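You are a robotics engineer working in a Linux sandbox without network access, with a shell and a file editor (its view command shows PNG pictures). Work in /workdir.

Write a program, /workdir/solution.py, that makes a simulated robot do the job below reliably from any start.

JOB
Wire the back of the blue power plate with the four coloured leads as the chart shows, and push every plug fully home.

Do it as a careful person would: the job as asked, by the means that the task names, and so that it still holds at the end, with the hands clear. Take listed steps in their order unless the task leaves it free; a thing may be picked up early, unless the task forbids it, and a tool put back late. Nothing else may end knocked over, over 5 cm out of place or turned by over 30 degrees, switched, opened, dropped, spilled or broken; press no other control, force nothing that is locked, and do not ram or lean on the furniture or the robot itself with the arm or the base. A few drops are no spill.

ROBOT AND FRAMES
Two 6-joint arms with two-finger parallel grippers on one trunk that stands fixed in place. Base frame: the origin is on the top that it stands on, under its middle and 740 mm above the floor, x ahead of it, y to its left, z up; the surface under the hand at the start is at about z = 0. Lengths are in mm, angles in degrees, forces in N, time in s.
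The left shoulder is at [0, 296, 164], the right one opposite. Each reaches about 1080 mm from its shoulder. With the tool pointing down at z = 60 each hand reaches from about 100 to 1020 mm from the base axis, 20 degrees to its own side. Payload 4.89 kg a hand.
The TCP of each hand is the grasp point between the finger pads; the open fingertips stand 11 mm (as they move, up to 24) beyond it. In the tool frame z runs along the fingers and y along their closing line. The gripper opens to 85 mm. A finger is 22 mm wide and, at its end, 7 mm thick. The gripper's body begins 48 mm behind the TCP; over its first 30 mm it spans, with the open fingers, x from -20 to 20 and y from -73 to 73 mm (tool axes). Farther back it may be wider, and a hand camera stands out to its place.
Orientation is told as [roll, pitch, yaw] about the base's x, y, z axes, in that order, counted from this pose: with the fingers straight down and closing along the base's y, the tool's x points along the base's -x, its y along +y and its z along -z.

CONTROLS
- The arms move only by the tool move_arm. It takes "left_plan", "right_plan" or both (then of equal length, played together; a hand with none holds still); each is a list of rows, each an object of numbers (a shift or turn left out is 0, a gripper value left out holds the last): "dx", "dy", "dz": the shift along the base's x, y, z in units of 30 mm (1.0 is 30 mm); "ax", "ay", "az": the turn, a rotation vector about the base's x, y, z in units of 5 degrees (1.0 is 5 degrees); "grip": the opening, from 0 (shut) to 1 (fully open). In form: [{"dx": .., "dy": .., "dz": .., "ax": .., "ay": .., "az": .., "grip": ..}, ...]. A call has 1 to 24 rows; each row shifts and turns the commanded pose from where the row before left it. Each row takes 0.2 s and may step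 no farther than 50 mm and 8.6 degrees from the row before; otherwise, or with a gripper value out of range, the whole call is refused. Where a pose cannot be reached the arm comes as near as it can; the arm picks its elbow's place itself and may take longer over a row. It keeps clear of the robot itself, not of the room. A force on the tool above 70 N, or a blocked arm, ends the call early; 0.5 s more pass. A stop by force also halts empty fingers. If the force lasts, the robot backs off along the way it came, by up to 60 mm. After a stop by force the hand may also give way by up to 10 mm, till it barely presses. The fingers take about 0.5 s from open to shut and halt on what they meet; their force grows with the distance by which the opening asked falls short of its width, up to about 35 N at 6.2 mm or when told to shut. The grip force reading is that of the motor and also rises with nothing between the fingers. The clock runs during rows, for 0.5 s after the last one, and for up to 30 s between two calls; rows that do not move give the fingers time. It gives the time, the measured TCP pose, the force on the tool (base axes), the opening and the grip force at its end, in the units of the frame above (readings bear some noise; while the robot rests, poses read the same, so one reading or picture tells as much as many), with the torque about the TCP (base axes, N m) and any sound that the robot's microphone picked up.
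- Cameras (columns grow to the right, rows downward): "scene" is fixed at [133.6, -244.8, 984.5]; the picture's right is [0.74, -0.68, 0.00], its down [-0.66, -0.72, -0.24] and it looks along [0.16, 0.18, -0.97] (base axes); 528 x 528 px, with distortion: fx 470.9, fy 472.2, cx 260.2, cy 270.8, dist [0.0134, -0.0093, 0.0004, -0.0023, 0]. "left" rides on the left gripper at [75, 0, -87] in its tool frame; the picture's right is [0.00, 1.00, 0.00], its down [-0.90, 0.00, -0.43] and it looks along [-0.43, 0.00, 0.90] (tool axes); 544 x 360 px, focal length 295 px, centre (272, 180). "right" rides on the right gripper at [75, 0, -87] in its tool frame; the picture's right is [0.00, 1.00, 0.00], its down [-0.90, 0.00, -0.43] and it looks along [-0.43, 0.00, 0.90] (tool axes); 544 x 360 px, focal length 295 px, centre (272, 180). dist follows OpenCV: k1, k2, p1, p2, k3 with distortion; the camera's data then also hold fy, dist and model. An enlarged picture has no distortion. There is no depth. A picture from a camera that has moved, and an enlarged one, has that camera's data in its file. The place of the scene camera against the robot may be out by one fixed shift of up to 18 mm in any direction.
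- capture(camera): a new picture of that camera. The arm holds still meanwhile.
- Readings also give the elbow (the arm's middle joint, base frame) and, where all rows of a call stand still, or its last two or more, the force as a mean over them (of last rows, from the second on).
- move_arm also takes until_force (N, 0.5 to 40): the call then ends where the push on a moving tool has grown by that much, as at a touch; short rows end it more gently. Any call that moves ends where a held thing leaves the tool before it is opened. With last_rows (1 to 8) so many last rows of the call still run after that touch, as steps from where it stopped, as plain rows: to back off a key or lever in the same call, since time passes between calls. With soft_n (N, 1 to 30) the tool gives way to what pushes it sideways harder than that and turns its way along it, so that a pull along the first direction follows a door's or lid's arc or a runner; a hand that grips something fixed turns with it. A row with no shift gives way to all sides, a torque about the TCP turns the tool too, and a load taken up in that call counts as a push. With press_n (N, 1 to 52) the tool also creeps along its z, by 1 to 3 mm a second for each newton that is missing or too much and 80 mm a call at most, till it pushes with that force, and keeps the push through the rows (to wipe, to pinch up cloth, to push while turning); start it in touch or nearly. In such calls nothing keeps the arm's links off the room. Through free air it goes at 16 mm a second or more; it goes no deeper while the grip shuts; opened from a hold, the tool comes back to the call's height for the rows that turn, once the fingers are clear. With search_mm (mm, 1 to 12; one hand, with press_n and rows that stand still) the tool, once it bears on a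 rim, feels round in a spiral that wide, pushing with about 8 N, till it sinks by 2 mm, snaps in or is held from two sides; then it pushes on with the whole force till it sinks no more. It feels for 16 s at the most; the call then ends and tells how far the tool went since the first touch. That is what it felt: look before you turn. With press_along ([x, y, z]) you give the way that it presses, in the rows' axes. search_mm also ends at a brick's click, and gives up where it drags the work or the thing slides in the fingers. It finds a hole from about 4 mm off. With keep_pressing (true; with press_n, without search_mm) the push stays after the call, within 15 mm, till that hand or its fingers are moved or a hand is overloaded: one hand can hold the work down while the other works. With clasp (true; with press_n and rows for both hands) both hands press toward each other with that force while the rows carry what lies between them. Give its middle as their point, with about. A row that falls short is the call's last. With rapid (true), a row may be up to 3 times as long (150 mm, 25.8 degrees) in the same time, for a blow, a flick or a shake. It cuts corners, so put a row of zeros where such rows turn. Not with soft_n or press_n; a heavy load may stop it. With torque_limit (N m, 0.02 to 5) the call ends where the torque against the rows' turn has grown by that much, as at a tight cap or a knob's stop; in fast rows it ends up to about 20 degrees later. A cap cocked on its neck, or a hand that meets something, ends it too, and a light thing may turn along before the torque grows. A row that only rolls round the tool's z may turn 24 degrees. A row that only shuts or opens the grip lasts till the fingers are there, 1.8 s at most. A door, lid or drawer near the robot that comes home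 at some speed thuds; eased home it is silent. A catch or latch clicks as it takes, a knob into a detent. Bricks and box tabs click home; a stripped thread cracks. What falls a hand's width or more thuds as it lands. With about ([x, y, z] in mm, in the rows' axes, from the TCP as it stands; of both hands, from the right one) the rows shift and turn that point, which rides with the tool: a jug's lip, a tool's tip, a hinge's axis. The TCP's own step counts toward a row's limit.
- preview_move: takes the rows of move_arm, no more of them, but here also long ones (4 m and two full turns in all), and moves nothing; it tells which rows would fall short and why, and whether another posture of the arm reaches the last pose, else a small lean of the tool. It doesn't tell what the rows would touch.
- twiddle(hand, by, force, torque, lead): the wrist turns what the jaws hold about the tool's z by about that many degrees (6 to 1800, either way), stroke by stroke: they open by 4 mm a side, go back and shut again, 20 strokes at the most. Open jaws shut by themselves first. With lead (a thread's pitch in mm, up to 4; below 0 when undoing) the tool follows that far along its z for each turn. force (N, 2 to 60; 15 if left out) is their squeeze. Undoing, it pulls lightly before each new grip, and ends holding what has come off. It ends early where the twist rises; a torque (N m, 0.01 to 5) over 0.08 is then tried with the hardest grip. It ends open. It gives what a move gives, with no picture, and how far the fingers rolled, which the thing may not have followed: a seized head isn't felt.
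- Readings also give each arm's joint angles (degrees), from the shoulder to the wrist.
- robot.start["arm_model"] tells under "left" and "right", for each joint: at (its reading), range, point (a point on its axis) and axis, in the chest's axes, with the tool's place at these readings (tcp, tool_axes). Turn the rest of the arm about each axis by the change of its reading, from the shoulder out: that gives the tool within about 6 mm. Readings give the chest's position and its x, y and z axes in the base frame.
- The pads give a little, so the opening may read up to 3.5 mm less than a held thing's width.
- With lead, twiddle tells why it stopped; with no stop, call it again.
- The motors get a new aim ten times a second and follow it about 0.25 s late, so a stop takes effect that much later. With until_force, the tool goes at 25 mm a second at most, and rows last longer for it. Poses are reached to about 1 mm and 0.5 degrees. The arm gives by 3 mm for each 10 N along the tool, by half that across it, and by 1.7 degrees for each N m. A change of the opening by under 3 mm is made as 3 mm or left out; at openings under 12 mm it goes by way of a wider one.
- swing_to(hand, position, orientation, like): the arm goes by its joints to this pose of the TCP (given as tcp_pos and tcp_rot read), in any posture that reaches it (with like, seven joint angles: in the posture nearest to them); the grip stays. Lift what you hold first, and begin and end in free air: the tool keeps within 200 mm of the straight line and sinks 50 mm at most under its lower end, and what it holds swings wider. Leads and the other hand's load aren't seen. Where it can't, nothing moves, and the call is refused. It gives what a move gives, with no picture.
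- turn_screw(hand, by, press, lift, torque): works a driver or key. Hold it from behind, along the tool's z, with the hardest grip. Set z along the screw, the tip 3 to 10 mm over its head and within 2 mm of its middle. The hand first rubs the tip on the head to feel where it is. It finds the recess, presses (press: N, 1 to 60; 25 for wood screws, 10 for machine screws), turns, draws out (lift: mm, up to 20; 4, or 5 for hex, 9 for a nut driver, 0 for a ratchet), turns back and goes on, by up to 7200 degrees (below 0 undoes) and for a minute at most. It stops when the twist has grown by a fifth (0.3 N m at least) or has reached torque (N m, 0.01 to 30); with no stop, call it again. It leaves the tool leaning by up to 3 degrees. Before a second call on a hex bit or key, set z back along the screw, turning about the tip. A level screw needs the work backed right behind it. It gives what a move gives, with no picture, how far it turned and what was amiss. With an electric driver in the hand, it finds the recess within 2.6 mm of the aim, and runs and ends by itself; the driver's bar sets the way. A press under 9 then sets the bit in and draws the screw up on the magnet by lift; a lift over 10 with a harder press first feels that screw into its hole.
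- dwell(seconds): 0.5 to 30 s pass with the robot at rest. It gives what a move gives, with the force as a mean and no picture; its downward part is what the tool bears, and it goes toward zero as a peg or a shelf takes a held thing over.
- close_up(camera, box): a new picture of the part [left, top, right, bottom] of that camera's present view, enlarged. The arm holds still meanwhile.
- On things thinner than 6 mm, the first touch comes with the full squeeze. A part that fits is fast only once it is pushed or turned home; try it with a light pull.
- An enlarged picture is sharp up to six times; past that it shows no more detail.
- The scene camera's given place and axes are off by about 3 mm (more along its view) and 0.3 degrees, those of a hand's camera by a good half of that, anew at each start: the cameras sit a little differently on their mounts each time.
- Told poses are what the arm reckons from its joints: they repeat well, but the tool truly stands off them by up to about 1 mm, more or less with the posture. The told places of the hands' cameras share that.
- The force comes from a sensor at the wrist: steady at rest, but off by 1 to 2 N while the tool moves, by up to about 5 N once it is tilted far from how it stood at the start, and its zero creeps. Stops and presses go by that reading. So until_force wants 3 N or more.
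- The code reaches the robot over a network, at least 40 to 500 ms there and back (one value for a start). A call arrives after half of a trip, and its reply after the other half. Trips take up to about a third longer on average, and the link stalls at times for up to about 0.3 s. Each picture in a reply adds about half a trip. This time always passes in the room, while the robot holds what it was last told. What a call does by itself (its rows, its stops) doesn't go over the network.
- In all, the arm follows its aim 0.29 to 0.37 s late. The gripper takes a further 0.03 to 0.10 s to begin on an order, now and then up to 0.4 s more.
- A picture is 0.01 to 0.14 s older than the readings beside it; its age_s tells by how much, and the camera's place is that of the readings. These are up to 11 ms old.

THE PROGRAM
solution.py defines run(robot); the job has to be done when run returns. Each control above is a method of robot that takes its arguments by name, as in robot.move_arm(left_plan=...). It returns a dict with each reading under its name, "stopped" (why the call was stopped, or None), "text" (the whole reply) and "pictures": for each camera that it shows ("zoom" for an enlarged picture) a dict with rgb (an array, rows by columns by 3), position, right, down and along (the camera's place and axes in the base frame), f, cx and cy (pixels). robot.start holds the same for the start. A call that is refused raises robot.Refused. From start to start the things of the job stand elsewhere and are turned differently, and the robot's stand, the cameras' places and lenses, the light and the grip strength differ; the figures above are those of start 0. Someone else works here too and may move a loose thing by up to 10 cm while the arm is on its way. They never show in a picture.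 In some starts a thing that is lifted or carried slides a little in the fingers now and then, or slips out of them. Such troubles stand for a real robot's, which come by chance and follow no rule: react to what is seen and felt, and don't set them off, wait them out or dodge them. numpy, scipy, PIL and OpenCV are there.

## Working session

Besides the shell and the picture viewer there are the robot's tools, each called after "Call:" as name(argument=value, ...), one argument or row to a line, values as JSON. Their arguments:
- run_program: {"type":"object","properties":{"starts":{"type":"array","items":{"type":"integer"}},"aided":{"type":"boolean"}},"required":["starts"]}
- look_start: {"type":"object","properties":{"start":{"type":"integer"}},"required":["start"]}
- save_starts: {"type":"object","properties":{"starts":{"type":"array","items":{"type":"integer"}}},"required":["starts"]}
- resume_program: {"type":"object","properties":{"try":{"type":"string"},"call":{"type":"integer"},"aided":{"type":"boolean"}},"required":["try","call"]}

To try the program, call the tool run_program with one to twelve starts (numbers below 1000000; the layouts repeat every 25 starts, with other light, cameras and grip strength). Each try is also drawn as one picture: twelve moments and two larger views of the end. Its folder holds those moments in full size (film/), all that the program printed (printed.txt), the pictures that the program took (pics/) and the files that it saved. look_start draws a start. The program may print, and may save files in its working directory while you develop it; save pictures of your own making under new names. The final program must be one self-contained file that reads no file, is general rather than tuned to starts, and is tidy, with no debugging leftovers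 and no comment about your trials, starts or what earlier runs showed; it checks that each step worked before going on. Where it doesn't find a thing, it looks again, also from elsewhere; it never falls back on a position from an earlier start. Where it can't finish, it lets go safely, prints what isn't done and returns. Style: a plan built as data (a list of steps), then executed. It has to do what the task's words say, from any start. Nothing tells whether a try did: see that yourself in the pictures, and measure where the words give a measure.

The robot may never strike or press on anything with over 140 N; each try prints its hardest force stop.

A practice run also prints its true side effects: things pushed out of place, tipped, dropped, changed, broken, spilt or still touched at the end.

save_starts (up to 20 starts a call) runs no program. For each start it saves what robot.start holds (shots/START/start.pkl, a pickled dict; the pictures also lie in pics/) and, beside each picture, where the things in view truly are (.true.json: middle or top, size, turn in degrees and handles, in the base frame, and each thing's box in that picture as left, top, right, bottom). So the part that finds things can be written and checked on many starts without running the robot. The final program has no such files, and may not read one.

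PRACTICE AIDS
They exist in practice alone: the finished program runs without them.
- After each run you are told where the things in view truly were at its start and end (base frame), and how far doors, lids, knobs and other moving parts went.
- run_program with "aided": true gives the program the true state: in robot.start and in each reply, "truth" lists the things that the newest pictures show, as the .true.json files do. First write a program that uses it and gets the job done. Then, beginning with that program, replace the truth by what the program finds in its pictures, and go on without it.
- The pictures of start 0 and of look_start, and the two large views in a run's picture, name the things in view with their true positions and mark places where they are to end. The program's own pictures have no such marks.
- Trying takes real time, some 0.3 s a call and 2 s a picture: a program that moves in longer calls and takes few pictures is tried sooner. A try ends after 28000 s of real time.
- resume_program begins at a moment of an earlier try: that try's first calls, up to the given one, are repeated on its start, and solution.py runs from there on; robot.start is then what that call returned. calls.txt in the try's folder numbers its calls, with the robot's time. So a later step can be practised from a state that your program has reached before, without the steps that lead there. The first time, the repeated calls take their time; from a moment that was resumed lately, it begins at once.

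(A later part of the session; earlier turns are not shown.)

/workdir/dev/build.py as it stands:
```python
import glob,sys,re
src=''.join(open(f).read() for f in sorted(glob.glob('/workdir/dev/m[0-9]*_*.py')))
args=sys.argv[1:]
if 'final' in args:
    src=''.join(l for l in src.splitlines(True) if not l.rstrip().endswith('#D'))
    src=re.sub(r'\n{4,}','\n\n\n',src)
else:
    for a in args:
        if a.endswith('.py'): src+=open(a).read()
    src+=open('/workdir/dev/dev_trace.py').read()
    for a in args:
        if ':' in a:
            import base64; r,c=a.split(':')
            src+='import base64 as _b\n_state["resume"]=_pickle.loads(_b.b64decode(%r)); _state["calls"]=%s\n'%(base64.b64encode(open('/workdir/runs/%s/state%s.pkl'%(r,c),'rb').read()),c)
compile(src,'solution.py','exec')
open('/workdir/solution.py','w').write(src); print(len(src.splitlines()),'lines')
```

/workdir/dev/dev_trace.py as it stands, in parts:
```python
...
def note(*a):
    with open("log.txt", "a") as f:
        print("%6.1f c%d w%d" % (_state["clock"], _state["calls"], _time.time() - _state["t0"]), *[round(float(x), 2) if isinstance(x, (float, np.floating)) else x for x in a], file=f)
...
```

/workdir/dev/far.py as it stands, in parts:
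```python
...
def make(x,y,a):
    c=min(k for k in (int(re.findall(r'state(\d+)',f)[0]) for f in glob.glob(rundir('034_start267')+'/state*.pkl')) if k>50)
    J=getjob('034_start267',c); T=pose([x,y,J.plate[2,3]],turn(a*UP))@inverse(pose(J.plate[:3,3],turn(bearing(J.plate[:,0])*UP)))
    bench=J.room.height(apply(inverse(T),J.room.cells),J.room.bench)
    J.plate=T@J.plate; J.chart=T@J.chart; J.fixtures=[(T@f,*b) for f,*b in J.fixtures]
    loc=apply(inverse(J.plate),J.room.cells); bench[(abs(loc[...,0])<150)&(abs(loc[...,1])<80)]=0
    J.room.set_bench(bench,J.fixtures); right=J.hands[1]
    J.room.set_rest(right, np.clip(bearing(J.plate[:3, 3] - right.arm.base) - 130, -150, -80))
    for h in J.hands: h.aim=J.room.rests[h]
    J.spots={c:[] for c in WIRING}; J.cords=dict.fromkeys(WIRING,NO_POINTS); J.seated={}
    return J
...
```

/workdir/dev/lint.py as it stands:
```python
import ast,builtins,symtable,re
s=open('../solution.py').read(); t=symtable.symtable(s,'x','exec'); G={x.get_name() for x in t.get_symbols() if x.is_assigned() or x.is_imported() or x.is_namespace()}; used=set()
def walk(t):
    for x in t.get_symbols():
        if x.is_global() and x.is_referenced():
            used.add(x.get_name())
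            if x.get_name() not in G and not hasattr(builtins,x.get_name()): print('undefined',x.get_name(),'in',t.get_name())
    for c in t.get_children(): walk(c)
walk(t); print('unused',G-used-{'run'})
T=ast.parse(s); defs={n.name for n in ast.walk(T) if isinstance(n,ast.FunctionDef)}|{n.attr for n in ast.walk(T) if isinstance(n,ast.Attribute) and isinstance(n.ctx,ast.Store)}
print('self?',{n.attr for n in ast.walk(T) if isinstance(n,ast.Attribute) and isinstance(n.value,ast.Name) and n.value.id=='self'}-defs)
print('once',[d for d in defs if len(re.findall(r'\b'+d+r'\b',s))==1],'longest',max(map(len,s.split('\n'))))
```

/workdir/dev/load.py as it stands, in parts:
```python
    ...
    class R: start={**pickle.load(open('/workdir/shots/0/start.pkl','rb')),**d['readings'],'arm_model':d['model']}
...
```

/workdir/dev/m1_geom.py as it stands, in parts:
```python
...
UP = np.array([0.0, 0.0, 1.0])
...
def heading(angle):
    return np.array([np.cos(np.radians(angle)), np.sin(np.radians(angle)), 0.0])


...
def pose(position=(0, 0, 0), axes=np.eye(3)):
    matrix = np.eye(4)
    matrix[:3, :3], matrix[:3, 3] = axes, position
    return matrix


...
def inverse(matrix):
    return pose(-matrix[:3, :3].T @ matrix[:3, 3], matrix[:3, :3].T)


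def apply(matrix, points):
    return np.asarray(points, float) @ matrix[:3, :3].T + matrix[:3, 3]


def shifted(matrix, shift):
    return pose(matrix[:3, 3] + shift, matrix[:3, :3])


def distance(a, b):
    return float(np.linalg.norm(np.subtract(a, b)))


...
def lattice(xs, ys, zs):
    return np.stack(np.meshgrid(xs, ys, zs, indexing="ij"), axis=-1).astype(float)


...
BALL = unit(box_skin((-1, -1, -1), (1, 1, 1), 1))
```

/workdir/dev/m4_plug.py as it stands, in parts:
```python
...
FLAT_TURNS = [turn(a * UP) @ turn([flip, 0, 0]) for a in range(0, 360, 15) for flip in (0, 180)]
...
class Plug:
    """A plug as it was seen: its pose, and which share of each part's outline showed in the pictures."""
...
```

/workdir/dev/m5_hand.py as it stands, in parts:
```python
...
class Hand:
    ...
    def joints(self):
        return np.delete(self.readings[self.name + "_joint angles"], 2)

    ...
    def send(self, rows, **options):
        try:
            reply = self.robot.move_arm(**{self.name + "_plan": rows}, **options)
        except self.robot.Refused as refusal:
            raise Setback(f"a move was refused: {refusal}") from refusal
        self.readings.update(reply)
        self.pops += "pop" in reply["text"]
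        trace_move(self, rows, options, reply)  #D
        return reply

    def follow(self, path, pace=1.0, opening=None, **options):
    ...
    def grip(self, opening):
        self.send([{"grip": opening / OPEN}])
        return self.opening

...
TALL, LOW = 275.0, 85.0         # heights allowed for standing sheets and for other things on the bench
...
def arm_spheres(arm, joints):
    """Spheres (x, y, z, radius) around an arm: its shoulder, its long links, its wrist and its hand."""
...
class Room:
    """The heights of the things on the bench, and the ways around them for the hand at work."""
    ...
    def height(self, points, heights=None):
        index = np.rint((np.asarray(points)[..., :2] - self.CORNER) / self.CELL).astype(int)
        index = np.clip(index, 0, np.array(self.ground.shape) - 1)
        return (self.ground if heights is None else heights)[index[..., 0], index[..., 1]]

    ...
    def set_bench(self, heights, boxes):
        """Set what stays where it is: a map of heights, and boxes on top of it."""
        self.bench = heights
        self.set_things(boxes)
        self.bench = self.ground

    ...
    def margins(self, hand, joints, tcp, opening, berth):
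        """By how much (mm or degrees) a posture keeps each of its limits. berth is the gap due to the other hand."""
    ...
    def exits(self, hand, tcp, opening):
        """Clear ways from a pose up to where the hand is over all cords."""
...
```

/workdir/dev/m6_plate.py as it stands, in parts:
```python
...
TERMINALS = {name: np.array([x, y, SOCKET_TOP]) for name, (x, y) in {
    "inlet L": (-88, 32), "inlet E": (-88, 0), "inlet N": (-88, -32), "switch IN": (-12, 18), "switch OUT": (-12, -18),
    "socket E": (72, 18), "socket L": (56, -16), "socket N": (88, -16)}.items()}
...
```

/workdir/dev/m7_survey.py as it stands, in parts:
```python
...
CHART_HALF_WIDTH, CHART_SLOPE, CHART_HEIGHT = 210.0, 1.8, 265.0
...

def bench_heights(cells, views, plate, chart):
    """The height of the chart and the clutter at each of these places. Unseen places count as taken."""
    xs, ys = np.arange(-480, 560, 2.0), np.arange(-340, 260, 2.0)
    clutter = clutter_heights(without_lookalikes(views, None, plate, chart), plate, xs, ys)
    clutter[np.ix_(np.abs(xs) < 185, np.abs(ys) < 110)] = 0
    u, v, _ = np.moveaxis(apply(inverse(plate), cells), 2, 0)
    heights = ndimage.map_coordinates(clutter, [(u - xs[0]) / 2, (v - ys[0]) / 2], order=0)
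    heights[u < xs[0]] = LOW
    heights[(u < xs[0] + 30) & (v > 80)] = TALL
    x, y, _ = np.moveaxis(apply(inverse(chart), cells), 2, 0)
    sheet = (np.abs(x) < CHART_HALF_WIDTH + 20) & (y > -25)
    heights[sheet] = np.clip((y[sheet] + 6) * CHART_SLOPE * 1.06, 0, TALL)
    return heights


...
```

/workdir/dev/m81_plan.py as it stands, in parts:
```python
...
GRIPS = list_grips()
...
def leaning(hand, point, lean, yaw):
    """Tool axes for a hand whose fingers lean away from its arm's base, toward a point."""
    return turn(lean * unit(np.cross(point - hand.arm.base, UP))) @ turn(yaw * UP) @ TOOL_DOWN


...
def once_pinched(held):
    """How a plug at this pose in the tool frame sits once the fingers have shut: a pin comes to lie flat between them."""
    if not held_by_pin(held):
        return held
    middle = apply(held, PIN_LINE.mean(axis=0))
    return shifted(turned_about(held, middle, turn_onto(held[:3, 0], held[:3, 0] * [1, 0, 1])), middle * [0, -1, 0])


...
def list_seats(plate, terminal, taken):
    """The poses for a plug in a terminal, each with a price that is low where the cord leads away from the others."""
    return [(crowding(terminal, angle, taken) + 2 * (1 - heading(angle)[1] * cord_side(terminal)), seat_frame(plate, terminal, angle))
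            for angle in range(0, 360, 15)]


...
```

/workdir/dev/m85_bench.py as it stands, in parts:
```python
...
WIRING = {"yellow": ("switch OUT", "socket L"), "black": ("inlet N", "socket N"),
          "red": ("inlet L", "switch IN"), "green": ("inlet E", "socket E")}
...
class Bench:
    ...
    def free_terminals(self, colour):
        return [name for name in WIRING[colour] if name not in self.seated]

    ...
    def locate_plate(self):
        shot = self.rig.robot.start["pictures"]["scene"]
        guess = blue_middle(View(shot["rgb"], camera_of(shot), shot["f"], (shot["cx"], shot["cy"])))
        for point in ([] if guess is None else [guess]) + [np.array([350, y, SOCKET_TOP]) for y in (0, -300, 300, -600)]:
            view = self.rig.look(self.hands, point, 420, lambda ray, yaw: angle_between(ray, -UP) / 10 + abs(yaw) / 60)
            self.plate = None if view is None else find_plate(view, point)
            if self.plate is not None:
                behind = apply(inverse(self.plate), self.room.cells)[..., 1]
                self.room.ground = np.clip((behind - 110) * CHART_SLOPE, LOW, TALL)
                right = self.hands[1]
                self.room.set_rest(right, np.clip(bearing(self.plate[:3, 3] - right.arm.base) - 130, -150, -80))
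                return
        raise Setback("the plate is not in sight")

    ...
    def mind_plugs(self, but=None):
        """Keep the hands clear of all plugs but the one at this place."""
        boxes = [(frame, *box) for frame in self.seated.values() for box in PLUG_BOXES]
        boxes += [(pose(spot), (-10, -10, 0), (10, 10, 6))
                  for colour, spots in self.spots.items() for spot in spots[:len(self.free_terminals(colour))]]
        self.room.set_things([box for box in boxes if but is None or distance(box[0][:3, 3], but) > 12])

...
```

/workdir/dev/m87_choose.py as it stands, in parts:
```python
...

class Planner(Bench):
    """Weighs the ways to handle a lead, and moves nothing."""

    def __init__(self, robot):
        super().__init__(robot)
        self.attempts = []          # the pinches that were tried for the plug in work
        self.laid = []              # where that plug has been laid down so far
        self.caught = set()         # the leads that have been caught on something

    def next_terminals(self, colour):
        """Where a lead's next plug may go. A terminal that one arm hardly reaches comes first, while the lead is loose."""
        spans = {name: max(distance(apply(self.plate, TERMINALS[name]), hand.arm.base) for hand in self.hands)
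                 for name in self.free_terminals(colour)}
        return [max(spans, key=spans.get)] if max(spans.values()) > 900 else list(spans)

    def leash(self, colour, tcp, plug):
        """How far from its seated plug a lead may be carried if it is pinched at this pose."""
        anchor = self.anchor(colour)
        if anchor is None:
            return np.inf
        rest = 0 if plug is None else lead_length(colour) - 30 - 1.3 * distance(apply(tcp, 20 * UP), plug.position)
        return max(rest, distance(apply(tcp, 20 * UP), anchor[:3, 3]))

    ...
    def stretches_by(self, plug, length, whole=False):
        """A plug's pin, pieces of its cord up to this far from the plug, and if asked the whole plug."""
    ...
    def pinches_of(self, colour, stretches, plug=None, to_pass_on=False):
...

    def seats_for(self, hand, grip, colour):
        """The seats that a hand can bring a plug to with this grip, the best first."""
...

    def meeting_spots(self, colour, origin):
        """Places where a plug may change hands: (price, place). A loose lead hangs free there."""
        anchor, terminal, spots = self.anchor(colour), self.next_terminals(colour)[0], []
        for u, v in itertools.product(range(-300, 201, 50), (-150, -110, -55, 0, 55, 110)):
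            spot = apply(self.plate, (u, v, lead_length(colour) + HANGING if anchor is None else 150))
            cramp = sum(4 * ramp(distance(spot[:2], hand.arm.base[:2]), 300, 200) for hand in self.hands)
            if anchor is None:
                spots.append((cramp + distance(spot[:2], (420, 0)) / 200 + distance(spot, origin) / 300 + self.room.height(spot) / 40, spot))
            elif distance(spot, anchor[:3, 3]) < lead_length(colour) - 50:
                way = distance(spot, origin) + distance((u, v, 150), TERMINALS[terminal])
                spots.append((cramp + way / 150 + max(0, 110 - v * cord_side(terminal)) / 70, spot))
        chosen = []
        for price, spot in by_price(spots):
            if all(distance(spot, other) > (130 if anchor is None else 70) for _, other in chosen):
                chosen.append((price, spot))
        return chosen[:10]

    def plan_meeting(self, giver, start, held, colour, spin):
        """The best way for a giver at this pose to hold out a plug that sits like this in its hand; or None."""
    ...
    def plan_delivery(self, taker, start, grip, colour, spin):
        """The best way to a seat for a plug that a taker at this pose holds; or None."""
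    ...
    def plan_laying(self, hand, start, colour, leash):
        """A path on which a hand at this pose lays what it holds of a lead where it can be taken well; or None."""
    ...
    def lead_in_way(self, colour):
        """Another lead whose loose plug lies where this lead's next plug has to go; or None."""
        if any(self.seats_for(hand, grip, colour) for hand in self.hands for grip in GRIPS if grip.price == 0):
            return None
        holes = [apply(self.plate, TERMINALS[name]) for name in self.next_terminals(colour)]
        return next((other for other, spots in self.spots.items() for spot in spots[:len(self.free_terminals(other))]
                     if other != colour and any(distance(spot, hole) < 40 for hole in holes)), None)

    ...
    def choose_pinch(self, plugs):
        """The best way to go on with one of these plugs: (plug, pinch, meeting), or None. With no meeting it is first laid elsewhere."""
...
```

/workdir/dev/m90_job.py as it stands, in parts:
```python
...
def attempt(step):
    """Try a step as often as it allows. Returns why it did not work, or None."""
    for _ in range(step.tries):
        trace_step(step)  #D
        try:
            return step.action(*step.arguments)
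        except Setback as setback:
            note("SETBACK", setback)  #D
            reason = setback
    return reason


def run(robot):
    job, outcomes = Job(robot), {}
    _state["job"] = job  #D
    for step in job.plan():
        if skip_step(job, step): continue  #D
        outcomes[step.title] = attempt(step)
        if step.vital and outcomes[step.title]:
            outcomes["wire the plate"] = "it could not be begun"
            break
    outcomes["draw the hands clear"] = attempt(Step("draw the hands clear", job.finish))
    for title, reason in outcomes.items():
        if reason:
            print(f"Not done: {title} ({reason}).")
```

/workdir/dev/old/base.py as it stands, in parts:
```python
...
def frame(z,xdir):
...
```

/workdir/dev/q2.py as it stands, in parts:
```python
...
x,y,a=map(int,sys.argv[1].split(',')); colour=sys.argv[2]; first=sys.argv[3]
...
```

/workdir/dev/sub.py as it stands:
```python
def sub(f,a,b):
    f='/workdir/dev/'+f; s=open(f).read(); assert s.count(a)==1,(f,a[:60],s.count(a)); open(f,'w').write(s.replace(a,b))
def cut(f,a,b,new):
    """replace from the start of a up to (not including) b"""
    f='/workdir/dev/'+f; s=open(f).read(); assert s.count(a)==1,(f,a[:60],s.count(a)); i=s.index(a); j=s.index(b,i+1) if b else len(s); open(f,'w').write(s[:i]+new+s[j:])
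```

```bash
cd /workdir/dev && cat > q3.py <<'E'
from far import *
for s in sys.argv[1:]:
    J=make(*map(int,s.split(','))); colour='yellow'
    J.seated['socket L']=min(list_seats(J.plate,'socket L',J.seated),key=lambda o:o[0])[1]; J.mind_plugs()
    print(s,[(h.name,[[round(float(x.price),1) for x in J.seats_for(h,g,colour)[:1]] for g in GRIPS if g.price==0]) for h in J.hands])
E
python3 q3.py 338,-516,-90 340,-555,-90 340,-580,-90 390,-560,-80 300,-530,-95
(timeout 500 python3 q2.py 340,-560,-90 yellow "socket L" 2>&1 | grep -v "^park\|^twist" > /tmp/a.txt) & (timeout 500 python3 q2.py 338,-516,-90 yellow "socket L" 2>&1 | grep -v "^park\|^twist" > /tmp/b.txt); wait; cat /tmp/a.txt /tmp/b.txt | cut -c1-200; python3 lg.py 034_start267 | grep YELLOW | cut -c1-250
```

```text
338,-516,-90 [('left', [[], []]), ('right', [[1.5], [1.5]])]
340,-555,-90 [('left', [[], []]), ('right', [[1.3], [1.3]])]
340,-580,-90 [('left', [[], []]), ('right', [[1.1], [1.1]])]
390,-560,-80 [('left', [[], []]), ('right', [[0.6], [0.6]])]
300,-530,-95 [('left', [[], []]), ('right', [[1.9], [1.9]])]
['340,-560,-90', 'yellow', 'socket L'] leash 163.0294054067798
  130    .        .     0/0(193) 0/1(177) 0/0(165) 0/0(157)
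  110    .        .     0/1(179) 0/0(161) 0/0(147) 0/0(139)
   90    .     0/2(188) 0/2(165) 0/0(146) 0/0(131) 0/0(121)
  -90    .     0/2(172) 0/0(147) 0/0(125) 0/0(106) 0/0( 94)
 -110    .     0/0(181) 0/0(158) 0/0(137) 0/0(121) 0/0(111)
 -130    .     0/2(192) 0/0(171) 0/0(152) 0/0(137) 0/0(128)
['338,-516,-90', 'yellow', 'socket L'] leash 163.0294054067798
  130    .        .     0/3(193) 2/2(177) 0/0(165) 0/1(157)
  110    .        .     2/4(179) 1/1(161) 1/2(147) 0/0(139)
   90    .     1/4(188) 0/3(165) 0/3(146) 0/1(131) 0/0(121)
  -90    .     0/5(172) 0/0(147) 0/0(125) 0/0(106) 0/0( 94)
 -110    .     0/2(181) 0/3(158) 0/0(137) 0/0(121) 0/0(111)
 -130    .     2/2(192) 1/1(171) 0/0(152) 0/0(137) 0/0(128)
c51 YELLOW1: ex24:0.79(270,-138,6) ex27:0.82(255,-205,6) P(0,130) {R p0.1 [255 -206] PIN22 t0 LAY} o4.1 P(0,130) !c105 laid right [-140. 85. 40.] 4.1 
c107 YELLOW1: ex40:0.79(-126,110,8) ex43:0.83(24,136,6) {L p0.3 [-127 110] PIN23 t14 m5.8 [-300 110] s0} o4.1 P(80,-170) s0 socketL-90 ins(-0,-2,1)S pr0.1 
c199 YELLOW2: ex61:0.77(100,-186,12)~ {R p6.8 [101 -187] cord24 t45 m11.5 [50 -0] s30} o1.5 held65:0.74[-6,3,-3,22,59,-11] !c257 laid right [180. -125. 40.] 1.5 !c259 the plug cannot be handed over 
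c259 YELLOW2: ex77:0.83(160,-115,8) {R p7.3 [161 -115] PIN22 t14 o14 m12.9 [0 55] s-30} o4.1 TW94 s-30 switchOUT150 NRr !c312 laid left [-17. 58. 168.] 12.0 !c314 the other hand is in the way 
c314 YELLOW2: ex91:0.83(15,34,40)~ {R p4.2 [16 34] cord4 t5 o28 LAY} o18.3 !c361 laid right [200. -110. 40.] 18.3 
c363 YELLOW2: ex104:0.84(159,-78,7) {R p3.6 [159 -79] PIN22 t16 m16.1 [50 -0] s-15} o4.1 !c415 laid right [140. -140. 40.] 4.1 !c417 the plug cannot be handed over 
c417 YELLOW2: ex120:0.84(144,-97,7) {R p6.8 [144 -97] cord20 t20 m17.4 [0 55] s30} o2.4 held124:0.76[-8,0,-3,14,6,-17] TW782 s30 switchOUT-30 U128/3:y0.31 U132/3:y0.31 !c506 sweep 35 0 1 ins(3,1,1)S pr-0.1(+5.4)  pr-0.2  pr0.1 
```

```bash
cd /workdir/dev && cat > far2.py <<'E'
from far import *
import load
parks=[]
def nt(*a):
    if a[0]=='park': parks.append(a[1])
load.note=nt
def test(x,y,a,colours,seed):
    J=make(x,y,a); rng=np.random.default_rng(seed); out=[]
    for colour in colours:
        spot=apply(J.plate,(250,-130,6) if colour in('yellow','black') else (-230,100,6))
        for k in (0,1):
            J.laid=[]; J.attempts=[]; ok=False; tr=''
            for n in range(9):
                spot=spot+np.append(rng.normal(0,8,2),0); spot[2]=6+J.room.height(spot,J.room.bench)
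                plug=Plug(colour,pose(spot,FLAT_TURNS[rng.integers(48)]),dict(body=1,boot=1,pin=1,colour=1)); J.spots[colour]=[spot]
                tr+='(%d,%d)'%tuple(apply(inverse(J.plate),spot)[:2]) if n<2 and k else ''
                ch=J.choose_pinch([plug])
                if not ch: tr+='x'; continue
                _,p,m=ch; J.spots[colour]=[]; J.mind_plugs(); parks.clear()
                d=m and J.plan_delivery(p.hand.partner,m.frame@m.grip.tool,m.grip,colour,m.spin)
                if d:
                    J.seated[d.terminal]=d.seat; out.append('%s:%s%s%d/%d'%(d.terminal.replace('inlet ','i').replace('socket ','s').replace('switch ',''),tr if n>1 else '',d.hand.name[0],n,p.price+m.price)); ok=True
                    spot=apply(J.plate,parks[-1] if parks else (0,-130,6)); break
                path=J.plan_laying(p.hand,p.tcp,colour,J.leash(colour,p.tcp,plug))
                if path: spot=path[-1][:3,3].copy()
            J.spots[colour]=[]
            if not ok:
                t=J.next_terminals(colour)[0]; out.append('FAIL '+t+tr); J.seated[t]=min(list_seats(J.plate,t,J.seated),key=lambda o:o[0])[1]
    print(x,y,a,*out,flush=True)
for s in sys.argv[2:]: test(*map(int,s.split(',')),list(WIRING),int(sys.argv[1]))
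E
cat > far.sh <<'E'
(timeout 570 python3 far2.py $1 338,-516,-90 340,-555,-90 390,-560,-80 340,-620,-92 292,-451,-96 > /tmp/a.txt 2>&1) & (timeout 570 python3 far2.py $1 300,-530,-95 340,-585,-90 280,-540,-102 300,-490,-96 380,-500,-82 > /tmp/b.txt 2>&1); wait; cat /tmp/a.txt /tmp/b.txt | cut -c1-260
E
time sh far.sh 0
```

```text
338 -516 -90 sL:r1/8 FAIL switch OUT(-30,-122)(170,-160) sN:r2/8 iN:r0/12 IN:r0/9 iL:l0/5 sE:r0/9 iE:l0/6
340 -555 -90 FAIL socket L FAIL switch OUT(112,-137)(125,-154) FAIL socket N iN:(137,-134)(154,-169)l3/14 IN:r0/7 iL:l0/7 sE:r0/7 iE:r0/17
390 -560 -80 FAIL socket L FAIL switch OUT(93,-150)(125,-155) FAIL socket N iN:l0/11 FAIL switch IN iL:(-182,109)(-179,123)l6/10 FAIL socket E FAIL inlet E(-198,110)(-89,125)
340 -620 -92 FAIL socket L FAIL switch OUT(92,-152)(125,-154) FAIL socket N FAIL inlet N(137,-134)(154,-169) IN:l4/20 iL:r0/10 sE:r0/12 FAIL inlet E(-122,96)(-60,110)
292 -451 -96 sL:r1/8 OUT:r0/12 sN:r1/5 iN:l0/7 IN:l0/6 iL:r0/5 sE:r0/6 iE:l0/5
300 -530 -95 sL:r1/9 FAIL switch OUT(-90,101)(-69,95) sN:r1/10 iN:r0/12 IN:r1/9 iL:l0/5 sE:r0/10 iE:r0/10
340 -585 -90 FAIL socket L FAIL switch OUT(92,-152)(125,-154) FAIL socket N iN:(137,-134)(154,-169)l3/15 FAIL switch IN iL:l0/23 sE:r2/8 FAIL inlet E(-120,110)(-85,116)
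280 -540 -102 sL:r1/13 FAIL switch OUT(-10,-129)x(0,-132) sN:r2/8 iN:l0/11 IN:r0/8 iL:l0/6 sE:r0/10 iE:r0/14
300 -490 -96 sL:r1/8 OUT:r0/13 sN:r1/8 iN:l0/8 IN:r0/7 iL:r0/5 sE:r0/7 iE:l0/6
380 -500 -82 sL:r1/10 FAIL switch OUT(10,-150)(129,-161) sN:r1/11 iN:r0/11 IN:r0/10 iL:l0/4 sE:r0/9 iE:l0/6
real	9m14.901s
user	14m46.620s
sys	0m0.458s
```

```bash
cd /workdir/dev && mkdir -p old/v35 && cp m[0-9]*_*.py dev_trace.py old/v35/ && grep -n "def next_terminals" -A6 m87_choose.py && grep -n "givers = " -A10 m87_choose.py
```

```text
14:    def next_terminals(self, colour):
15-        """Where a lead's next plug may go. A terminal that one arm hardly reaches comes first, while the lead is loose."""
16-        spans = {name: max(distance(apply(self.plate, TERMINALS[name]), hand.arm.base) for hand in self.hands)
17-                 for name in self.free_terminals(colour)}
18-        return [max(spans, key=spans.get)] if max(spans.values()) > 900 else list(spans)
19-
20-    def leash(self, colour, tcp, plug):
146:        givers = [taker.partner for taker in self.hands
147-                  if any(self.seats_for(taker, grip, colour) for grip in GRIPS if grip.price == 0)] or self.hands
148-
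149-        def access(spot):
150-            prices = [min(8, *(lean / 20 + sum(self.room.strain(giver, pose(spot + z * UP, leaning(giver, spot, lean, yaw)), 22) for z in (30, 140))
151-                               for lean in (0, 25) for yaw in (0, 120, 240))) for giver in givers]
152-            return min(prices) + max(prices) / 8
153-
154-        return (spot for _, spot in by_price(zip(prices[room_around > 24], spots[room_around > 24]), access))
155-
156-    def paying_out(self, hand, start, end, colour, way):
```

```bash
cd /workdir/dev && cat > e.py <<'E'
from sub import *
cut('m87_choose.py','    def next_terminals','    def leash','''    def next_terminals(self, colour):
        """Where a lead's next plug may go.

        A terminal that one arm hardly reaches comes first, while the lead is loose.
        If that arm gets to neither, the nearer one does, so that the other plug stays within its reach.
        """
        spans = {name: max(distance(apply(self.plate, TERMINALS[name]), hand.arm.base) for hand in self.hands)
                 for name in self.free_terminals(colour)}
        if min(spans.values()) > EASY_REACH + 20:
            return [min(spans, key=spans.get)]
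        return [max(spans, key=spans.get)] if max(spans.values()) > EASY_REACH else list(spans)

''')
sub('m87_choose.py','''class Planner(Bench):''','''EASY_REACH = 900.0          # how far from its base an arm reaches with the fingers straight down


class Planner(Bench):''')
sub('m87_choose.py','''if grip.price == 0)] or self.hands
''','''if grip.price == 0)] or self.hands
        prices += np.maximum(0, cdist(spots, [giver.arm.base for giver in givers]).min(axis=1) - EASY_REACH) / 8
''')
E
python3 e.py && time sh far.sh 0
```

```text
338 -516 -90 OUT:r1/9 sL:r1/20 sN:r2/10 iN:r0/11 IN:r1/5 iL:l0/6 sE:r0/10 iE:l0/7
340 -555 -90 OUT:l1/16 sL:r0/10 iN:l0/7 sN:r0/15 iL:l0/6 IN:r0/6 iE:l0/12 sE:r0/9
390 -560 -80 OUT:l1/18 sL:r0/8 iN:l0/7 sN:r1/10 iL:l0/9 FAIL switch IN(-207,119)(-230,100) FAIL inlet E FAIL socket E(-183,111)(-232,100)
340 -620 -92 FAIL switch OUT FAIL socket L(-247,102)(-214,100) FAIL inlet N sN:r1/16 iL:l0/15 IN:r0/8 FAIL inlet E FAIL socket E(-248,103)(-266,91)
292 -451 -96 sL:r1/8 OUT:r0/12 sN:r1/5 iN:l0/7 IN:l0/6 iL:r0/5 sE:r0/6 iE:l0/5
300 -530 -95 OUT:r1/10 sL:r0/11 sN:r1/9 iN:l0/13 IN:r0/13 iL:r0/8 sE:r0/11 iE:r0/9
340 -585 -90 OUT:r4/10 sL:r1/10 iN:l1/9 sN:(-7,-127)(-274,-19)r2/13 iL:r5/11 FAIL switch IN(-231,112)(-230,129) iE:r2/12 sE:r0/12
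280 -540 -102 FAIL switch OUT sL:(152,116)(-194,86)r4/16 sN:r2/7 iN:l0/13 iL:l0/6 IN:r0/9 sE:r0/8 iE:r0/16
300 -490 -96 OUT:l0/13 sL:r0/12 sN:r1/7 iN:l0/11 IN:r0/7 iL:l0/6 sE:r0/5 iE:l0/10
380 -500 -82 OUT:l0/11 sL:l1/32 sN:r1/7 iN:r0/9 IN:r1/6 iL:l0/10 sE:r0/9 iE:l0/5
real	7m1.779s
user	13m12.087s
sys	0m0.452s
```

```bash
cd /workdir/dev && python3 - <<'E'
s=open('far2.py').read()
s=s.replace("tr+='(%d,%d)'%tuple(apply(inverse(J.plate),spot)[:2]) if n<2 and k else ''","tr+='(%d,%d)'%tuple(apply(inverse(J.plate),spot)[:2]) if 0<n<4 else ''")
s=s.replace("                path=J.plan_laying","                tr+=p.hand.name[0].upper() if m else p.hand.name[0]\n                path=J.plan_laying")
s=s.replace("out.append('FAIL '+t+tr);","out.append('FAIL '+t+tr+str([sum(len(J.seats_for(h,g,colour)) for g in GRIPS if g.price==0) for h in J.hands]));")
s=s.replace("tr if n>1 else ''","''").replace("range(9)","range(7)")
open('far2.py','w').write(s)
E
(timeout 570 python3 far2.py 0 390,-560,-80 280,-540,-102 > /tmp/a.txt 2>&1) & (timeout 570 python3 far2.py 0 340,-620,-92 340,-585,-90 > /tmp/b.txt 2>&1); wait; cat /tmp/a.txt /tmp/b.txt | cut -c1-460
```

```text
390 -560 -80 OUT:l1/18 sL:r0/8 iN:l0/7 sN:r1/10 iL:l0/9 FAIL switch INr(-230,100)r(-246,104)r(-214,99)rrrr[0, 44] FAIL inlet Er(-210,108)r(-193,107)r(-180,121)rrrr[0, 24] FAIL socket Er(-222,103)r(-216,89)r(-211,94)rrrr[0, 46]
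280 -540 -102 FAIL switch OUTr(204,101)r(169,115)r(171,111)rrrr[0, 0] sL:r1/18 sN:r1/8 iN:l1/13 iL:l0/6 IN:r2/7 sE:r0/10 iE:r0/10
340 -620 -92 FAIL switch OUTr(-235,100)r(-250,102)r(-229,94)rrrr[0, 46] sL:r6/19 FAIL inlet Nr(-252,105)r(-251,89)r(-242,106)rrrr[0, 44] sN:r1/15 iL:l6/17 IN:r0/8 FAIL inlet Er(-234,101)r(-229,91)r(-244,104)rrrr[0, 26] FAIL socket Er(-248,89)r(-248,103)r(-266,91)rrrr[0, 46]
340 -585 -90 OUT:r4/10 sL:r1/10 iN:l1/9 sN:r2/13 iL:r5/11 FAIL switch INr(-230,129)r(-210,117)r(-209,120)rrrr[0, 42] iE:r4/12 sE:r0/12
```

```bash
cd /workdir/dev && cat > q4.py <<'E'
from far import *
import collections
x,y,a=map(int,sys.argv[1].split(',')); colour=sys.argv[2]; u,v=map(int,sys.argv[3].split(','))
J=make(x,y,a); rng=np.random.default_rng(1)
for first in sys.argv[4:]: J.seated[first]=min(list_seats(J.plate,first,J.seated),key=lambda o:o[0])[1]
J.mind_plugs(); cnt=collections.Counter(); old=Room.strain
def strain(self,hand,tcp,opening,berth=25):
    j=hand.arm.joints(tcp)
    k='unreach' if j is None else next((k for k,m in enumerate(self.margins(hand,j,tcp,opening,berth)) if m<0),'ok')
    cnt[hand.name[0]+str(k)]+=1
    return old(self,hand,tcp,opening,berth)
Room.strain=strain
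for k in range(4):
    spot=apply(J.plate,(u,v,6)); plug=Plug(colour,pose(spot,FLAT_TURNS[rng.integers(48)]),dict(body=1,boot=1,pin=1,colour=1)); J.spots[colour]=[spot]
    cnt.clear(); ps=[p for p in J.pinches_of(colour,J.stretches_by(plug,65),plug,True) if p.hand.name=='left']
    print('pinches',[round(float(p.price),1) for p in ps],{k:v for k,v in cnt.items() if k[0]=='l'})
    for p in ps:
        cnt.clear(); me=J.plan_meeting(p.hand,p.tcp,once_pinched(inverse(p.tcp)@plug.frame),colour,0)
        print('   meet',me and (round(float(me.price),1),apply(inverse(J.plate),me.frame[:3,3]).round()),dict(cnt))
E
python3 q4.py 390,-560,-80 green -210,108 "inlet L" "inlet N"; python3 q4.py 340,-620,-92 yellow -240,100
```

```text
pinches [] {'l2': 207, 'lunreach': 104, 'l1': 59, 'l0': 2}
pinches [] {'l2': 179, 'l0': 62, 'lunreach': 86, 'l1': 45}
pinches [] {'l2': 195, 'l0': 40, 'lunreach': 52, 'l1': 85}
pinches [] {'l1': 63, 'l2': 199, 'l0': 82, 'lunreach': 52}
pinches [] {'l1': 151, 'lunreach': 202, 'l2': 25, 'l0': 16}
pinches [] {'l2': 64, 'l0': 48, 'lunreach': 158, 'l1': 126}
pinches [] {'l0': 48, 'l2': 93, 'l1': 121, 'lunreach': 110}
pinches [10.3, 9.3] {'l0': 60, 'l2': 93, 'l1': 96, 'lunreach': 101, 'lok': 28}
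   meet None {}
   meet None {}
```

```bash
cd /workdir/dev && cat > q5.py <<'E'
from far import *
import collections
ims=[]
for (x,y,a),(u,v) in (((390,-560,-80),(-210,108)),((340,-620,-92),(-240,100))):
    J=make(x,y,a); L=J.hands[0]; spot=apply(J.plate,(u,v,6))
    us,vs=np.arange(-800,400,2.),np.arange(-350,350,2.)
    H=J.room.height(apply(J.plate,lattice(us,vs,[0])[:,:,0]),J.room.bench)
    im=cv2.applyColorMap((np.sqrt(H/275)*255).astype(np.uint8).T[::-1].copy(),cv2.COLORMAP_VIRIDIS)[...,::-1].copy()
    px=lambda p:(int((p[0]+800)/2),int((350-p[1])/2))
    for lean in (0,20,40):
        tcp=pose(spot+24*UP,leaning(L,spot,lean,0)); j=L.arm.joints(tcp)
        if j is None: print(lean,None); continue
        sh,links,wrist,palm=arm_spheres(L.arm,j); mv=np.vstack([links,wrist]); shell=(mv[:,None,:3]+(mv[:,None,3:]+20)*BALL).reshape(-1,3)
        d=shell[:,2]-J.room.height(shell); print(lean,j.round(),d.min().round(),apply(inverse(J.plate),shell[d.argmin()]).round())
        for s in mv: cv2.circle(im,px(apply(inverse(J.plate),s[:3])),int(s[3]/2),(255,255,255),1)
        for p in shell[d<0]: cv2.circle(im,px(apply(inverse(J.plate),p)),2,(255,0,0),-1)
    ims.append(im)
cv2.imwrite('/workdir/v/a.png',np.hstack(ims)[...,::-1])
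E
python3 q5.py
```

```text
0 [ 53.  60.  46. 106.  90.  53.] -29.0 [-472.  125.  246.]
20 [ 52.  51.  70. 141.  87.  53.] -96.0 [-486.  178.  179.]
40 [ 51.  51.  84. 175.  83.  54.] -186.0 [-498.  153.   89.]
0 [56. 68. 30. 98. 90. 56.] -53.0 [-470.   97.  221.]
20 [ 55.  56.  60. 136.  87.  55.] -114.0 [-478.  123.  161.]
40 [ 54.  55.  75. 170.  83.  56.] -186.0 [-530.   97.   89.]
```

View /workdir/v/a.png

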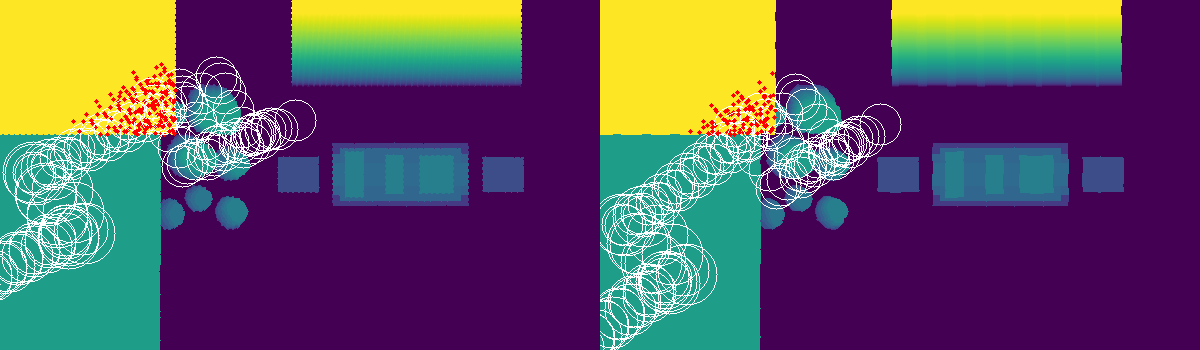

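```bash
cd /workdir/dev && cat > q6.py <<'E'
import json,glob,numpy as np
rows={}
for s in range(25):
    th={}
    for f in glob.glob('/workdir/shots/%d/**/*.true.json'%s,recursive=True):
        d=json.load(open(f)); d=d if isinstance(d,list) else d.get('things',d)
        for t in d: th[t['name']]=t
    if s==0: print({k:v for k,v in th['wiring chart'].items() if k!='box'})
    p=th.get('clamped power plate')
    if not p: continue
    key=[k for k in p if 'turn' in k][0]; a=np.radians(p[key]); R=np.array([[np.cos(a),np.sin(a)],[-np.sin(a),np.cos(a)]]); mk=[k for k in p if 'middle' in k][0]
    for n,t in th.items():
        if 'lead' in n.split() or 'plug' in n: continue
        m=t.get(mk); rows.setdefault(n,[]).append([*(R@(np.array(m[:2])-p[mk][:2])),m[2],t.get(key,0)-p[key],*[v for k,v in t.items() if 'size' in k][0]])
for n,r in rows.items(): r=np.array(r); print(n,len(r),r.min(0)[:4].round(),r.max(0).round())
E
python3 q6.py
```

```text
{'name': 'wiring chart', 'centre': [651.0, -77.0, 133.0], 'size': [420.0, 193.0, 265.0], 'yaw': -85.0, 'tilt': 0, 'foot_top_z': [0.0, 265.0]}Traceback (most recent call last):
  File "/workdir/dev/q6.py", line 11, in <module>
    key=[k for k in p if 'turn' in k][0]; a=np.radians(p[key]); R=np.array([[np.cos(a),np.sin(a)],[-np.sin(a),np.cos(a)]]); mk=[k for k in p if 'middle' in k][0]
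        ~~~~~~~~~~~~~~~~~~~~~~~~~~~~~^^^
IndexError: list index out of range
```

```bash
cd /workdir/dev && sed -i "s/'turn' in k/'yaw' in k/; s/'middle' in k/'centre' in k/" q6.py && python3 q6.py | tail -n +2; cat > q7.py <<'E'
import numpy as np
# plate (x,y,yaw), leaflet (x,y) from the run reports
for (x,y,a),(lx,ly) in [((268,-113,-98),(666,588)),((343,-85,-82),(527,687)),((345,-67,-81),(511,709)),((292,-451,-96),(657,255))]:
    a=np.radians(a); print((np.array([[np.cos(a),np.sin(a)],[-np.sin(a),np.cos(a)]])@[lx-x,ly-y]).round())
E
python3 q7.py; ls ../runs/035_start285/film | head -20 | tr '\n' ' '
```

```text
wiring chart 14 [-96. 226. 133.  -1.] [ 29. 307. 133.   6. 420. 193. 265.]
clamped power plate 15 [ 0.  0. 25.  0.] [  0.   0.  25.   0. 270. 124.  50.]
light bulb 15 [-394.   16.   41.    0.] [-374.  126.   41.    8.   45.   45.   74.]
shade ring 14 [-353.  -78.    8.    0.] [-339.   26.    8.    8.   43.   43.   16.]
selector knob 2 [-341.  -77.   11.   25.] [-340.  -72.   11.   25.   34.   36.   22.]
lamp holder 3 [-420.   27.   24.    0.] [-420.   28.   24.    0.   54.   54.   47.]
cable bush 2 [-478.  111.   11.    0.] [-465.  118.   11.    1.   27.   26.   22.]
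[-750.  297.]
[-739.  290.]
[-740.  285.]
[-740.  289.]
00_0s.png 01_54s.png 02_132s.png 03_255s.png 04_531s.png 05_823s.png 06_1131s.png 07_1401s.png 08_1917s.png 09_2360s.png 10_3053s.png 11_3329s.png 
```

Call:
look_start(
  start=17,
)

```text
clock: 0.0
left_tcp_pos: [472.1, -44.3, 290.5]
left_tcp_rot: [0.0, 0.0, -0.1]
left_ft_force: [0.0, 0.0, 0.0]
left_ft_torque: [0.0, 0.0, 0.0]
left_opening: 85.1
left_grasp_force: 0.1
left_joint angles: [35.9, 15.9, 0.0, 80.0, 95.9, 90.0, 35.8]
left_elbow: [149.9, 346.1, 572.9]
right_tcp_pos: [349.3, -904.9, 300.1]
right_tcp_rot: [-0.1, 0.0, 0.1]
right_ft_force: [0.0, 0.0, 0.0]
right_ft_torque: [0.0, 0.0, 0.0]
right_opening: 85.1
right_grasp_force: 0.1
right_joint angles: [-72.9, 7.9, 0.0, 88.4, 96.4, 90.0, -73.0]
right_elbow: [83.9, -474.0, 585.1]
chest position: [-0.1, -0.1, 164.0]
chest axes: [[1.0, 0.0001, 0.0], [-0.0001, 1.0, 0.0], [0.0, 0.0, 1.0]]
pictures: runs/036_start17/pics/000_scene.png, runs/036_start17/pics/000_right.png, runs/036_start17/pics/000_left.png
```

```bash
cd /workdir/dev && cat > e.py <<'E'
from sub import *
sub('m7_survey.py','''def bench_heights(''','''def unseen_height(behind):
    """The height allowed for unseen things this far behind the plate, where sheets may stand."""
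    return np.clip((behind - 110) * CHART_SLOPE, LOW, TALL)


def bench_heights(''')
sub('m7_survey.py','''    heights[u < xs[0]] = LOW
    heights[(u < xs[0] + 30) & (v > 80)] = TALL
''','''    unseen = u < xs[0] + 30 * (v > 80)
    heights[unseen] = unseen_height(v[unseen])
''')
sub('m85_bench.py','''                behind = apply(inverse(self.plate), self.room.cells)[..., 1]
                self.room.ground = np.clip((behind - 110) * CHART_SLOPE, LOW, TALL)
''','''                self.room.ground = unseen_height(apply(inverse(self.plate), self.room.cells)[..., 1])
''')
sub('far.py','    J.room.set_bench(bench','    far=(loc[...,0]<-440)&(bench>200); bench[far]=unseen_height(loc[...,1][far])\n    J.room.set_bench(bench')
E
python3 e.py; cat > far.sh <<'E'
(timeout 570 python3 far2.py $1 338,-516,-90 340,-555,-90 390,-560,-80 340,-620,-92 292,-451,-96 380,-620,-82 > /tmp/a.txt 2>&1) & (timeout 570 python3 far2.py $1 300,-530,-95 340,-585,-90 280,-540,-102 300,-490,-96 380,-500,-82 265,-450,-100 > /tmp/b.txt 2>&1); wait; cat /tmp/a.txt /tmp/b.txt | cut -c1-260
E
time sh far.sh 0
```

```text
338 -516 -90 OUT:r1/5 sL:r0/8 sN:r1/5 iN:l0/7 IN:r0/3 iL:r0/4 sE:r0/7 iE:l0/6
340 -555 -90 OUT:r1/5 sL:r1/26 iN:l0/10 sN:r0/16 iL:r0/3 IN:r0/8 iE:r0/8 sE:r0/6
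390 -560 -80 OUT:r1/4 sL:r0/7 iN:l0/7 sN:r0/9 iL:r0/4 IN:r0/5 iE:r0/7 sE:r0/6
340 -620 -92 OUT:r4/8 sL:r2/11 iN:r1/8 sN:r1/9 iL:r1/5 IN:r3/6 iE:r0/11 sE:r1/8
292 -451 -96 sL:r1/8 OUT:r0/9 sN:r1/5 iN:l0/7 IN:r0/3 iL:r0/5 sE:r0/6 iE:l0/5
380 -620 -82 OUT:r1/15 FAIL socket Lr(-150,63)r(-161,65)r(-150,66)rrrr[0, 44] iN:r3/10 sN:r2/15 iL:r1/7 IN:r0/7 iE:r0/8 sE:r1/8
300 -530 -95 OUT:r1/6 sL:r0/14 sN:r1/5 iN:r0/11 IN:r0/3 iL:r0/5 sE:r0/7 iE:r0/9
340 -585 -90 OUT:r1/5 sL:r0/13 iN:r1/6 sN:r0/9 iL:r0/4 IN:r0/5 iE:r0/9 sE:r0/5
280 -540 -102 FAIL switch OUTr(204,101)r(169,115)r(171,111)rrrr[0, 0] sL:r1/14 sN:r1/7 iN:r0/11 iL:l0/5 IN:r0/5 sE:r0/6 iE:r0/11
300 -490 -96 OUT:l0/13 sL:r0/11 sN:r1/7 iN:l0/10 IN:r0/4 iL:r0/3 sE:r0/3 iE:r0/6
380 -500 -82 OUT:l0/11 sL:r1/12 sN:r1/4 iN:r0/9 IN:r0/3 iL:r0/5 sE:r0/5 iE:l0/5
265 -450 -100 sL:r1/8 OUT:r0/9 sN:r1/7 iN:l0/13 iL:r0/3 IN:r0/8 sE:r0/7 iE:l0/5
real	4m38.746s
user	7m25.330s
sys	0m0.381s
```

```bash
cd /workdir/dev && cat > q5.py <<'E'
from far import *
J=make(280,-540,-102); R=J.hands[1]; print(R.arm.limits.tolist()); J.room.set_bench(J.room.bench*0,[])
for r in (200,215,230,245,260):
  for lean in (0,8):
    best=None
    for yaw in range(0,360,30):
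        p=R.arm.base*[1,1,0]+r*heading(-25)+63*UP; t=pose(p,leaning(R,p,-lean,yaw))@pose(-24*UP); j=R.arm.joints(t)
        if j is None: continue
        m=np.array(list(J.room.margins(R,j,t,0,25))); m[6]=99
        if best is None or m.min()>best[0].min(): best=(m,j,next(J.room.exits(R,shifted(t,30*UP),0),None) is not None)
    print(r,lean,best and (best[0].round()[[0,4]],best[1].round(),best[2]))
E
python3 q5.py
```

```text
[[-170.0, 170.0], [-95.0, 112.0], [2.0, 164.0], [-66.0, 273.0], [-170.0, 170.0], [-175.0, 175.0]]
200 0 (array([-1.,  6.]), array([-67., -51., 156., 105.,  90., -67.]), False)
200 8 (array([ 3., 34.]), array([-59., -38., 152., 108.,  95., -59.]), True)
215 0 (array([-0., 27.]), array([-64., -45., 155., 110.,  90., -64.]), True)
215 8 (array([ 4., 52.]), array([-57., -33., 151., 111.,  94., -57.]), True)
230 0 (array([ 1., 46.]), array([-61., -39., 154., 115.,  90., -61.]), True)
230 8 (array([ 6., 69.]), array([-55., -29., 149., 113.,  94., -55.]), True)
245 0 (array([ 2., 60.]), array([-58., -34., 153., 118.,  90.,  92.]), True)
245 8 (array([ 7., 83.]), array([-53., -25., 148., 115.,  94., -53.]), True)
260 0 (array([ 4., 71.]), array([-56., -30., 151., 121.,  90.,  94.]), True)
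260 8 (array([ 9., 98.]), array([-52., -22., 146., 117.,  94., -52.]), True)
```

```bash
cd /workdir/dev && cat > e.py <<'E'
from sub import *
sub('m87_choose.py','''        givers = [taker.partner for taker in self.hands
                  if any(self.seats_for(taker, grip, colour) for grip in GRIPS if grip.price == 0)] or self.hands
''','''        givers = [taker.partner for taker in self.takers(colour)] or self.hands
''')
sub('m87_choose.py','''        if any(self.seats_for(hand, grip, colour) for hand in self.hands for grip in GRIPS if grip.price == 0):
            return None''','''        if self.takers(colour, (0,)):
            return None''')
sub('m87_choose.py','''    def meeting_spots(''','''    def takers(self, colour, limits=(0, 0.2, 0.8)):
        """The hands that can seat a lead's next plug with a grip within the first of these price limits that will do."""
        for limit in limits:
            hands = [hand for hand in self.hands if any(self.seats_for(hand, grip, colour) for grip in GRIPS if grip.price <= limit)]
            if hands:
                return hands
        return []

    def meeting_spots(''')
sub('m5_hand.py','''        self.pops += "pop" in reply["text"]
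''','''        self.pops += "pop" in reply["text"]
        if "thud" in reply["text"]:
            print(f"Something was heard to fall while the {self.name} hand moved.")
''')
sub('m90_job.py','''            note("SETBACK", setback)  #D
''','''            note("SETBACK", setback)  #D
            print(f"Setback in the step '{step.title}': {setback}.")
''')
E
python3 e.py; sed -i 's/380,-620,-82/390,-100,-85/; s/300,-490,-96/270,-120,-98/' far.sh; sh far.sh 1; sed -n 1,12p dev_trace.py | cut -c1-200; grep -h -o "heard: [a-z, ]*" ../runs/034*/log.txt | sed 's/ stopped.*//' | sort | uniq -c
```

```text
338 -516 -90 OUT:r1/4 sL:r0/9 sN:r1/6 iN:l0/9 IN:r0/5 iL:r0/3 sE:r0/3 iE:r0/7
340 -555 -90 OUT:r1/4 sL:r0/9 iN:l0/8 sN:r0/13 iL:r0/3 IN:r0/5 iE:r0/6 sE:r0/8
390 -560 -80 OUT:r1/3 sL:r0/7 iN:l0/9 sN:r0/8 iL:r0/3 IN:r0/5 iE:r0/5 sE:r0/7
340 -620 -92 OUT:r3/11 sL:r1/13 iN:r1/10 sN:r0/12 iL:r0/6 IN:r1/7 iE:r3/15 sE:r0/8
292 -451 -96 sL:r1/8 OUT:l1/15 sN:r1/6 iN:l0/10 IN:r0/5 iL:r0/4 sE:r0/3 iE:l0/4
390 -100 -85 OUT:l0/8 sL:r0/3 iN:l0/7 sN:l0/6 iL:r0/2 IN:r0/2 sE:l0/3 iE:r0/6
300 -530 -95 OUT:r1/4 sL:r0/8 sN:r1/6 iN:l0/11 IN:r0/5 iL:r0/4 sE:r0/3 iE:r1/10
340 -585 -90 OUT:r1/3 sL:r0/7 iN:r2/6 sN:r0/13 iL:r0/4 IN:r0/4 iE:r0/7 sE:r0/5
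280 -540 -102 OUT:r1/7 sL:r0/9 sN:r1/7 iN:l0/11 iL:r0/5 IN:r0/8 sE:r0/3 iE:r1/10
270 -120 -98 OUT:r2/1 sL:l0/8 iN:l3/15 sN:r0/9 IN:l0/3 iL:r0/4 sE:r0/1 iE:r0/6
380 -500 -82 OUT:l0/8 sL:r1/7 sN:r1/5 iN:r0/9 IN:r0/4 iL:r0/3 sE:r0/3 iE:r0/6
265 -450 -100 sL:r1/8 OUT:r0/13 sN:r1/7 iN:l0/15 iL:l0/5 IN:r0/5 sE:r0/4 iE:r0/7

import pickle as _pickle, time as _time
np.set_printoptions(precision=2, suppress=True, linewidth=220)
_state = {"n": 0, "calls": 0, "clock": 0.0, "t0": _time.time(), "views": []}
def note(*a):
    with open("log.txt", "a") as f:
        print("%6.1f c%d w%d" % (_state["clock"], _state["calls"], _time.time() - _state["t0"]), *[round(float(x), 2) if isinstance(x, (float, np.floating)) else x for x in a], file=f)
def trace_move(hand, rows, options, reply):
    _state["calls"] += 1; _state["clock"] = reply["clock"]; h = hand.name
    extra = [l for l in reply["text"].split("\n") if not l.startswith(("left_", "right_", "chest", "clock", "stops so far")) and "joints allow" not in l]
    note("   mv", h[0], len(rows), {k: v for k, v in options.items() if k != "rapid"} or "", reply[h + "_tcp_pos"], reply[h + "_tcp_rot"], "F", reply[h + "_ft_force"], reply[h + "_ft_torque"], "o", re
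def trace_view(hand, view, shot):
      4 heard: pop
    100 heard: snap
      5 heard: thud
```

```bash
cd /workdir/dev && cat > e.py <<'E'
from sub import *
sub('m90_job.py','''    for title, reason in outcomes.items():
        if reason:
            print(f"Not done: {title} ({reason}).")
''','''    undone = [f"Not done: {title} ({reason})." for title, reason in outcomes.items() if reason]
    print("\\n".join(undone) or "All steps are done.")
''')
E
python3 e.py && python3 build.py && python3 lint.py
```

```text
2581 lines
unused {'size'}
self? {'SCALE', 'CELL', 'CORNER'}
once ['__getattr__'] longest 280
```

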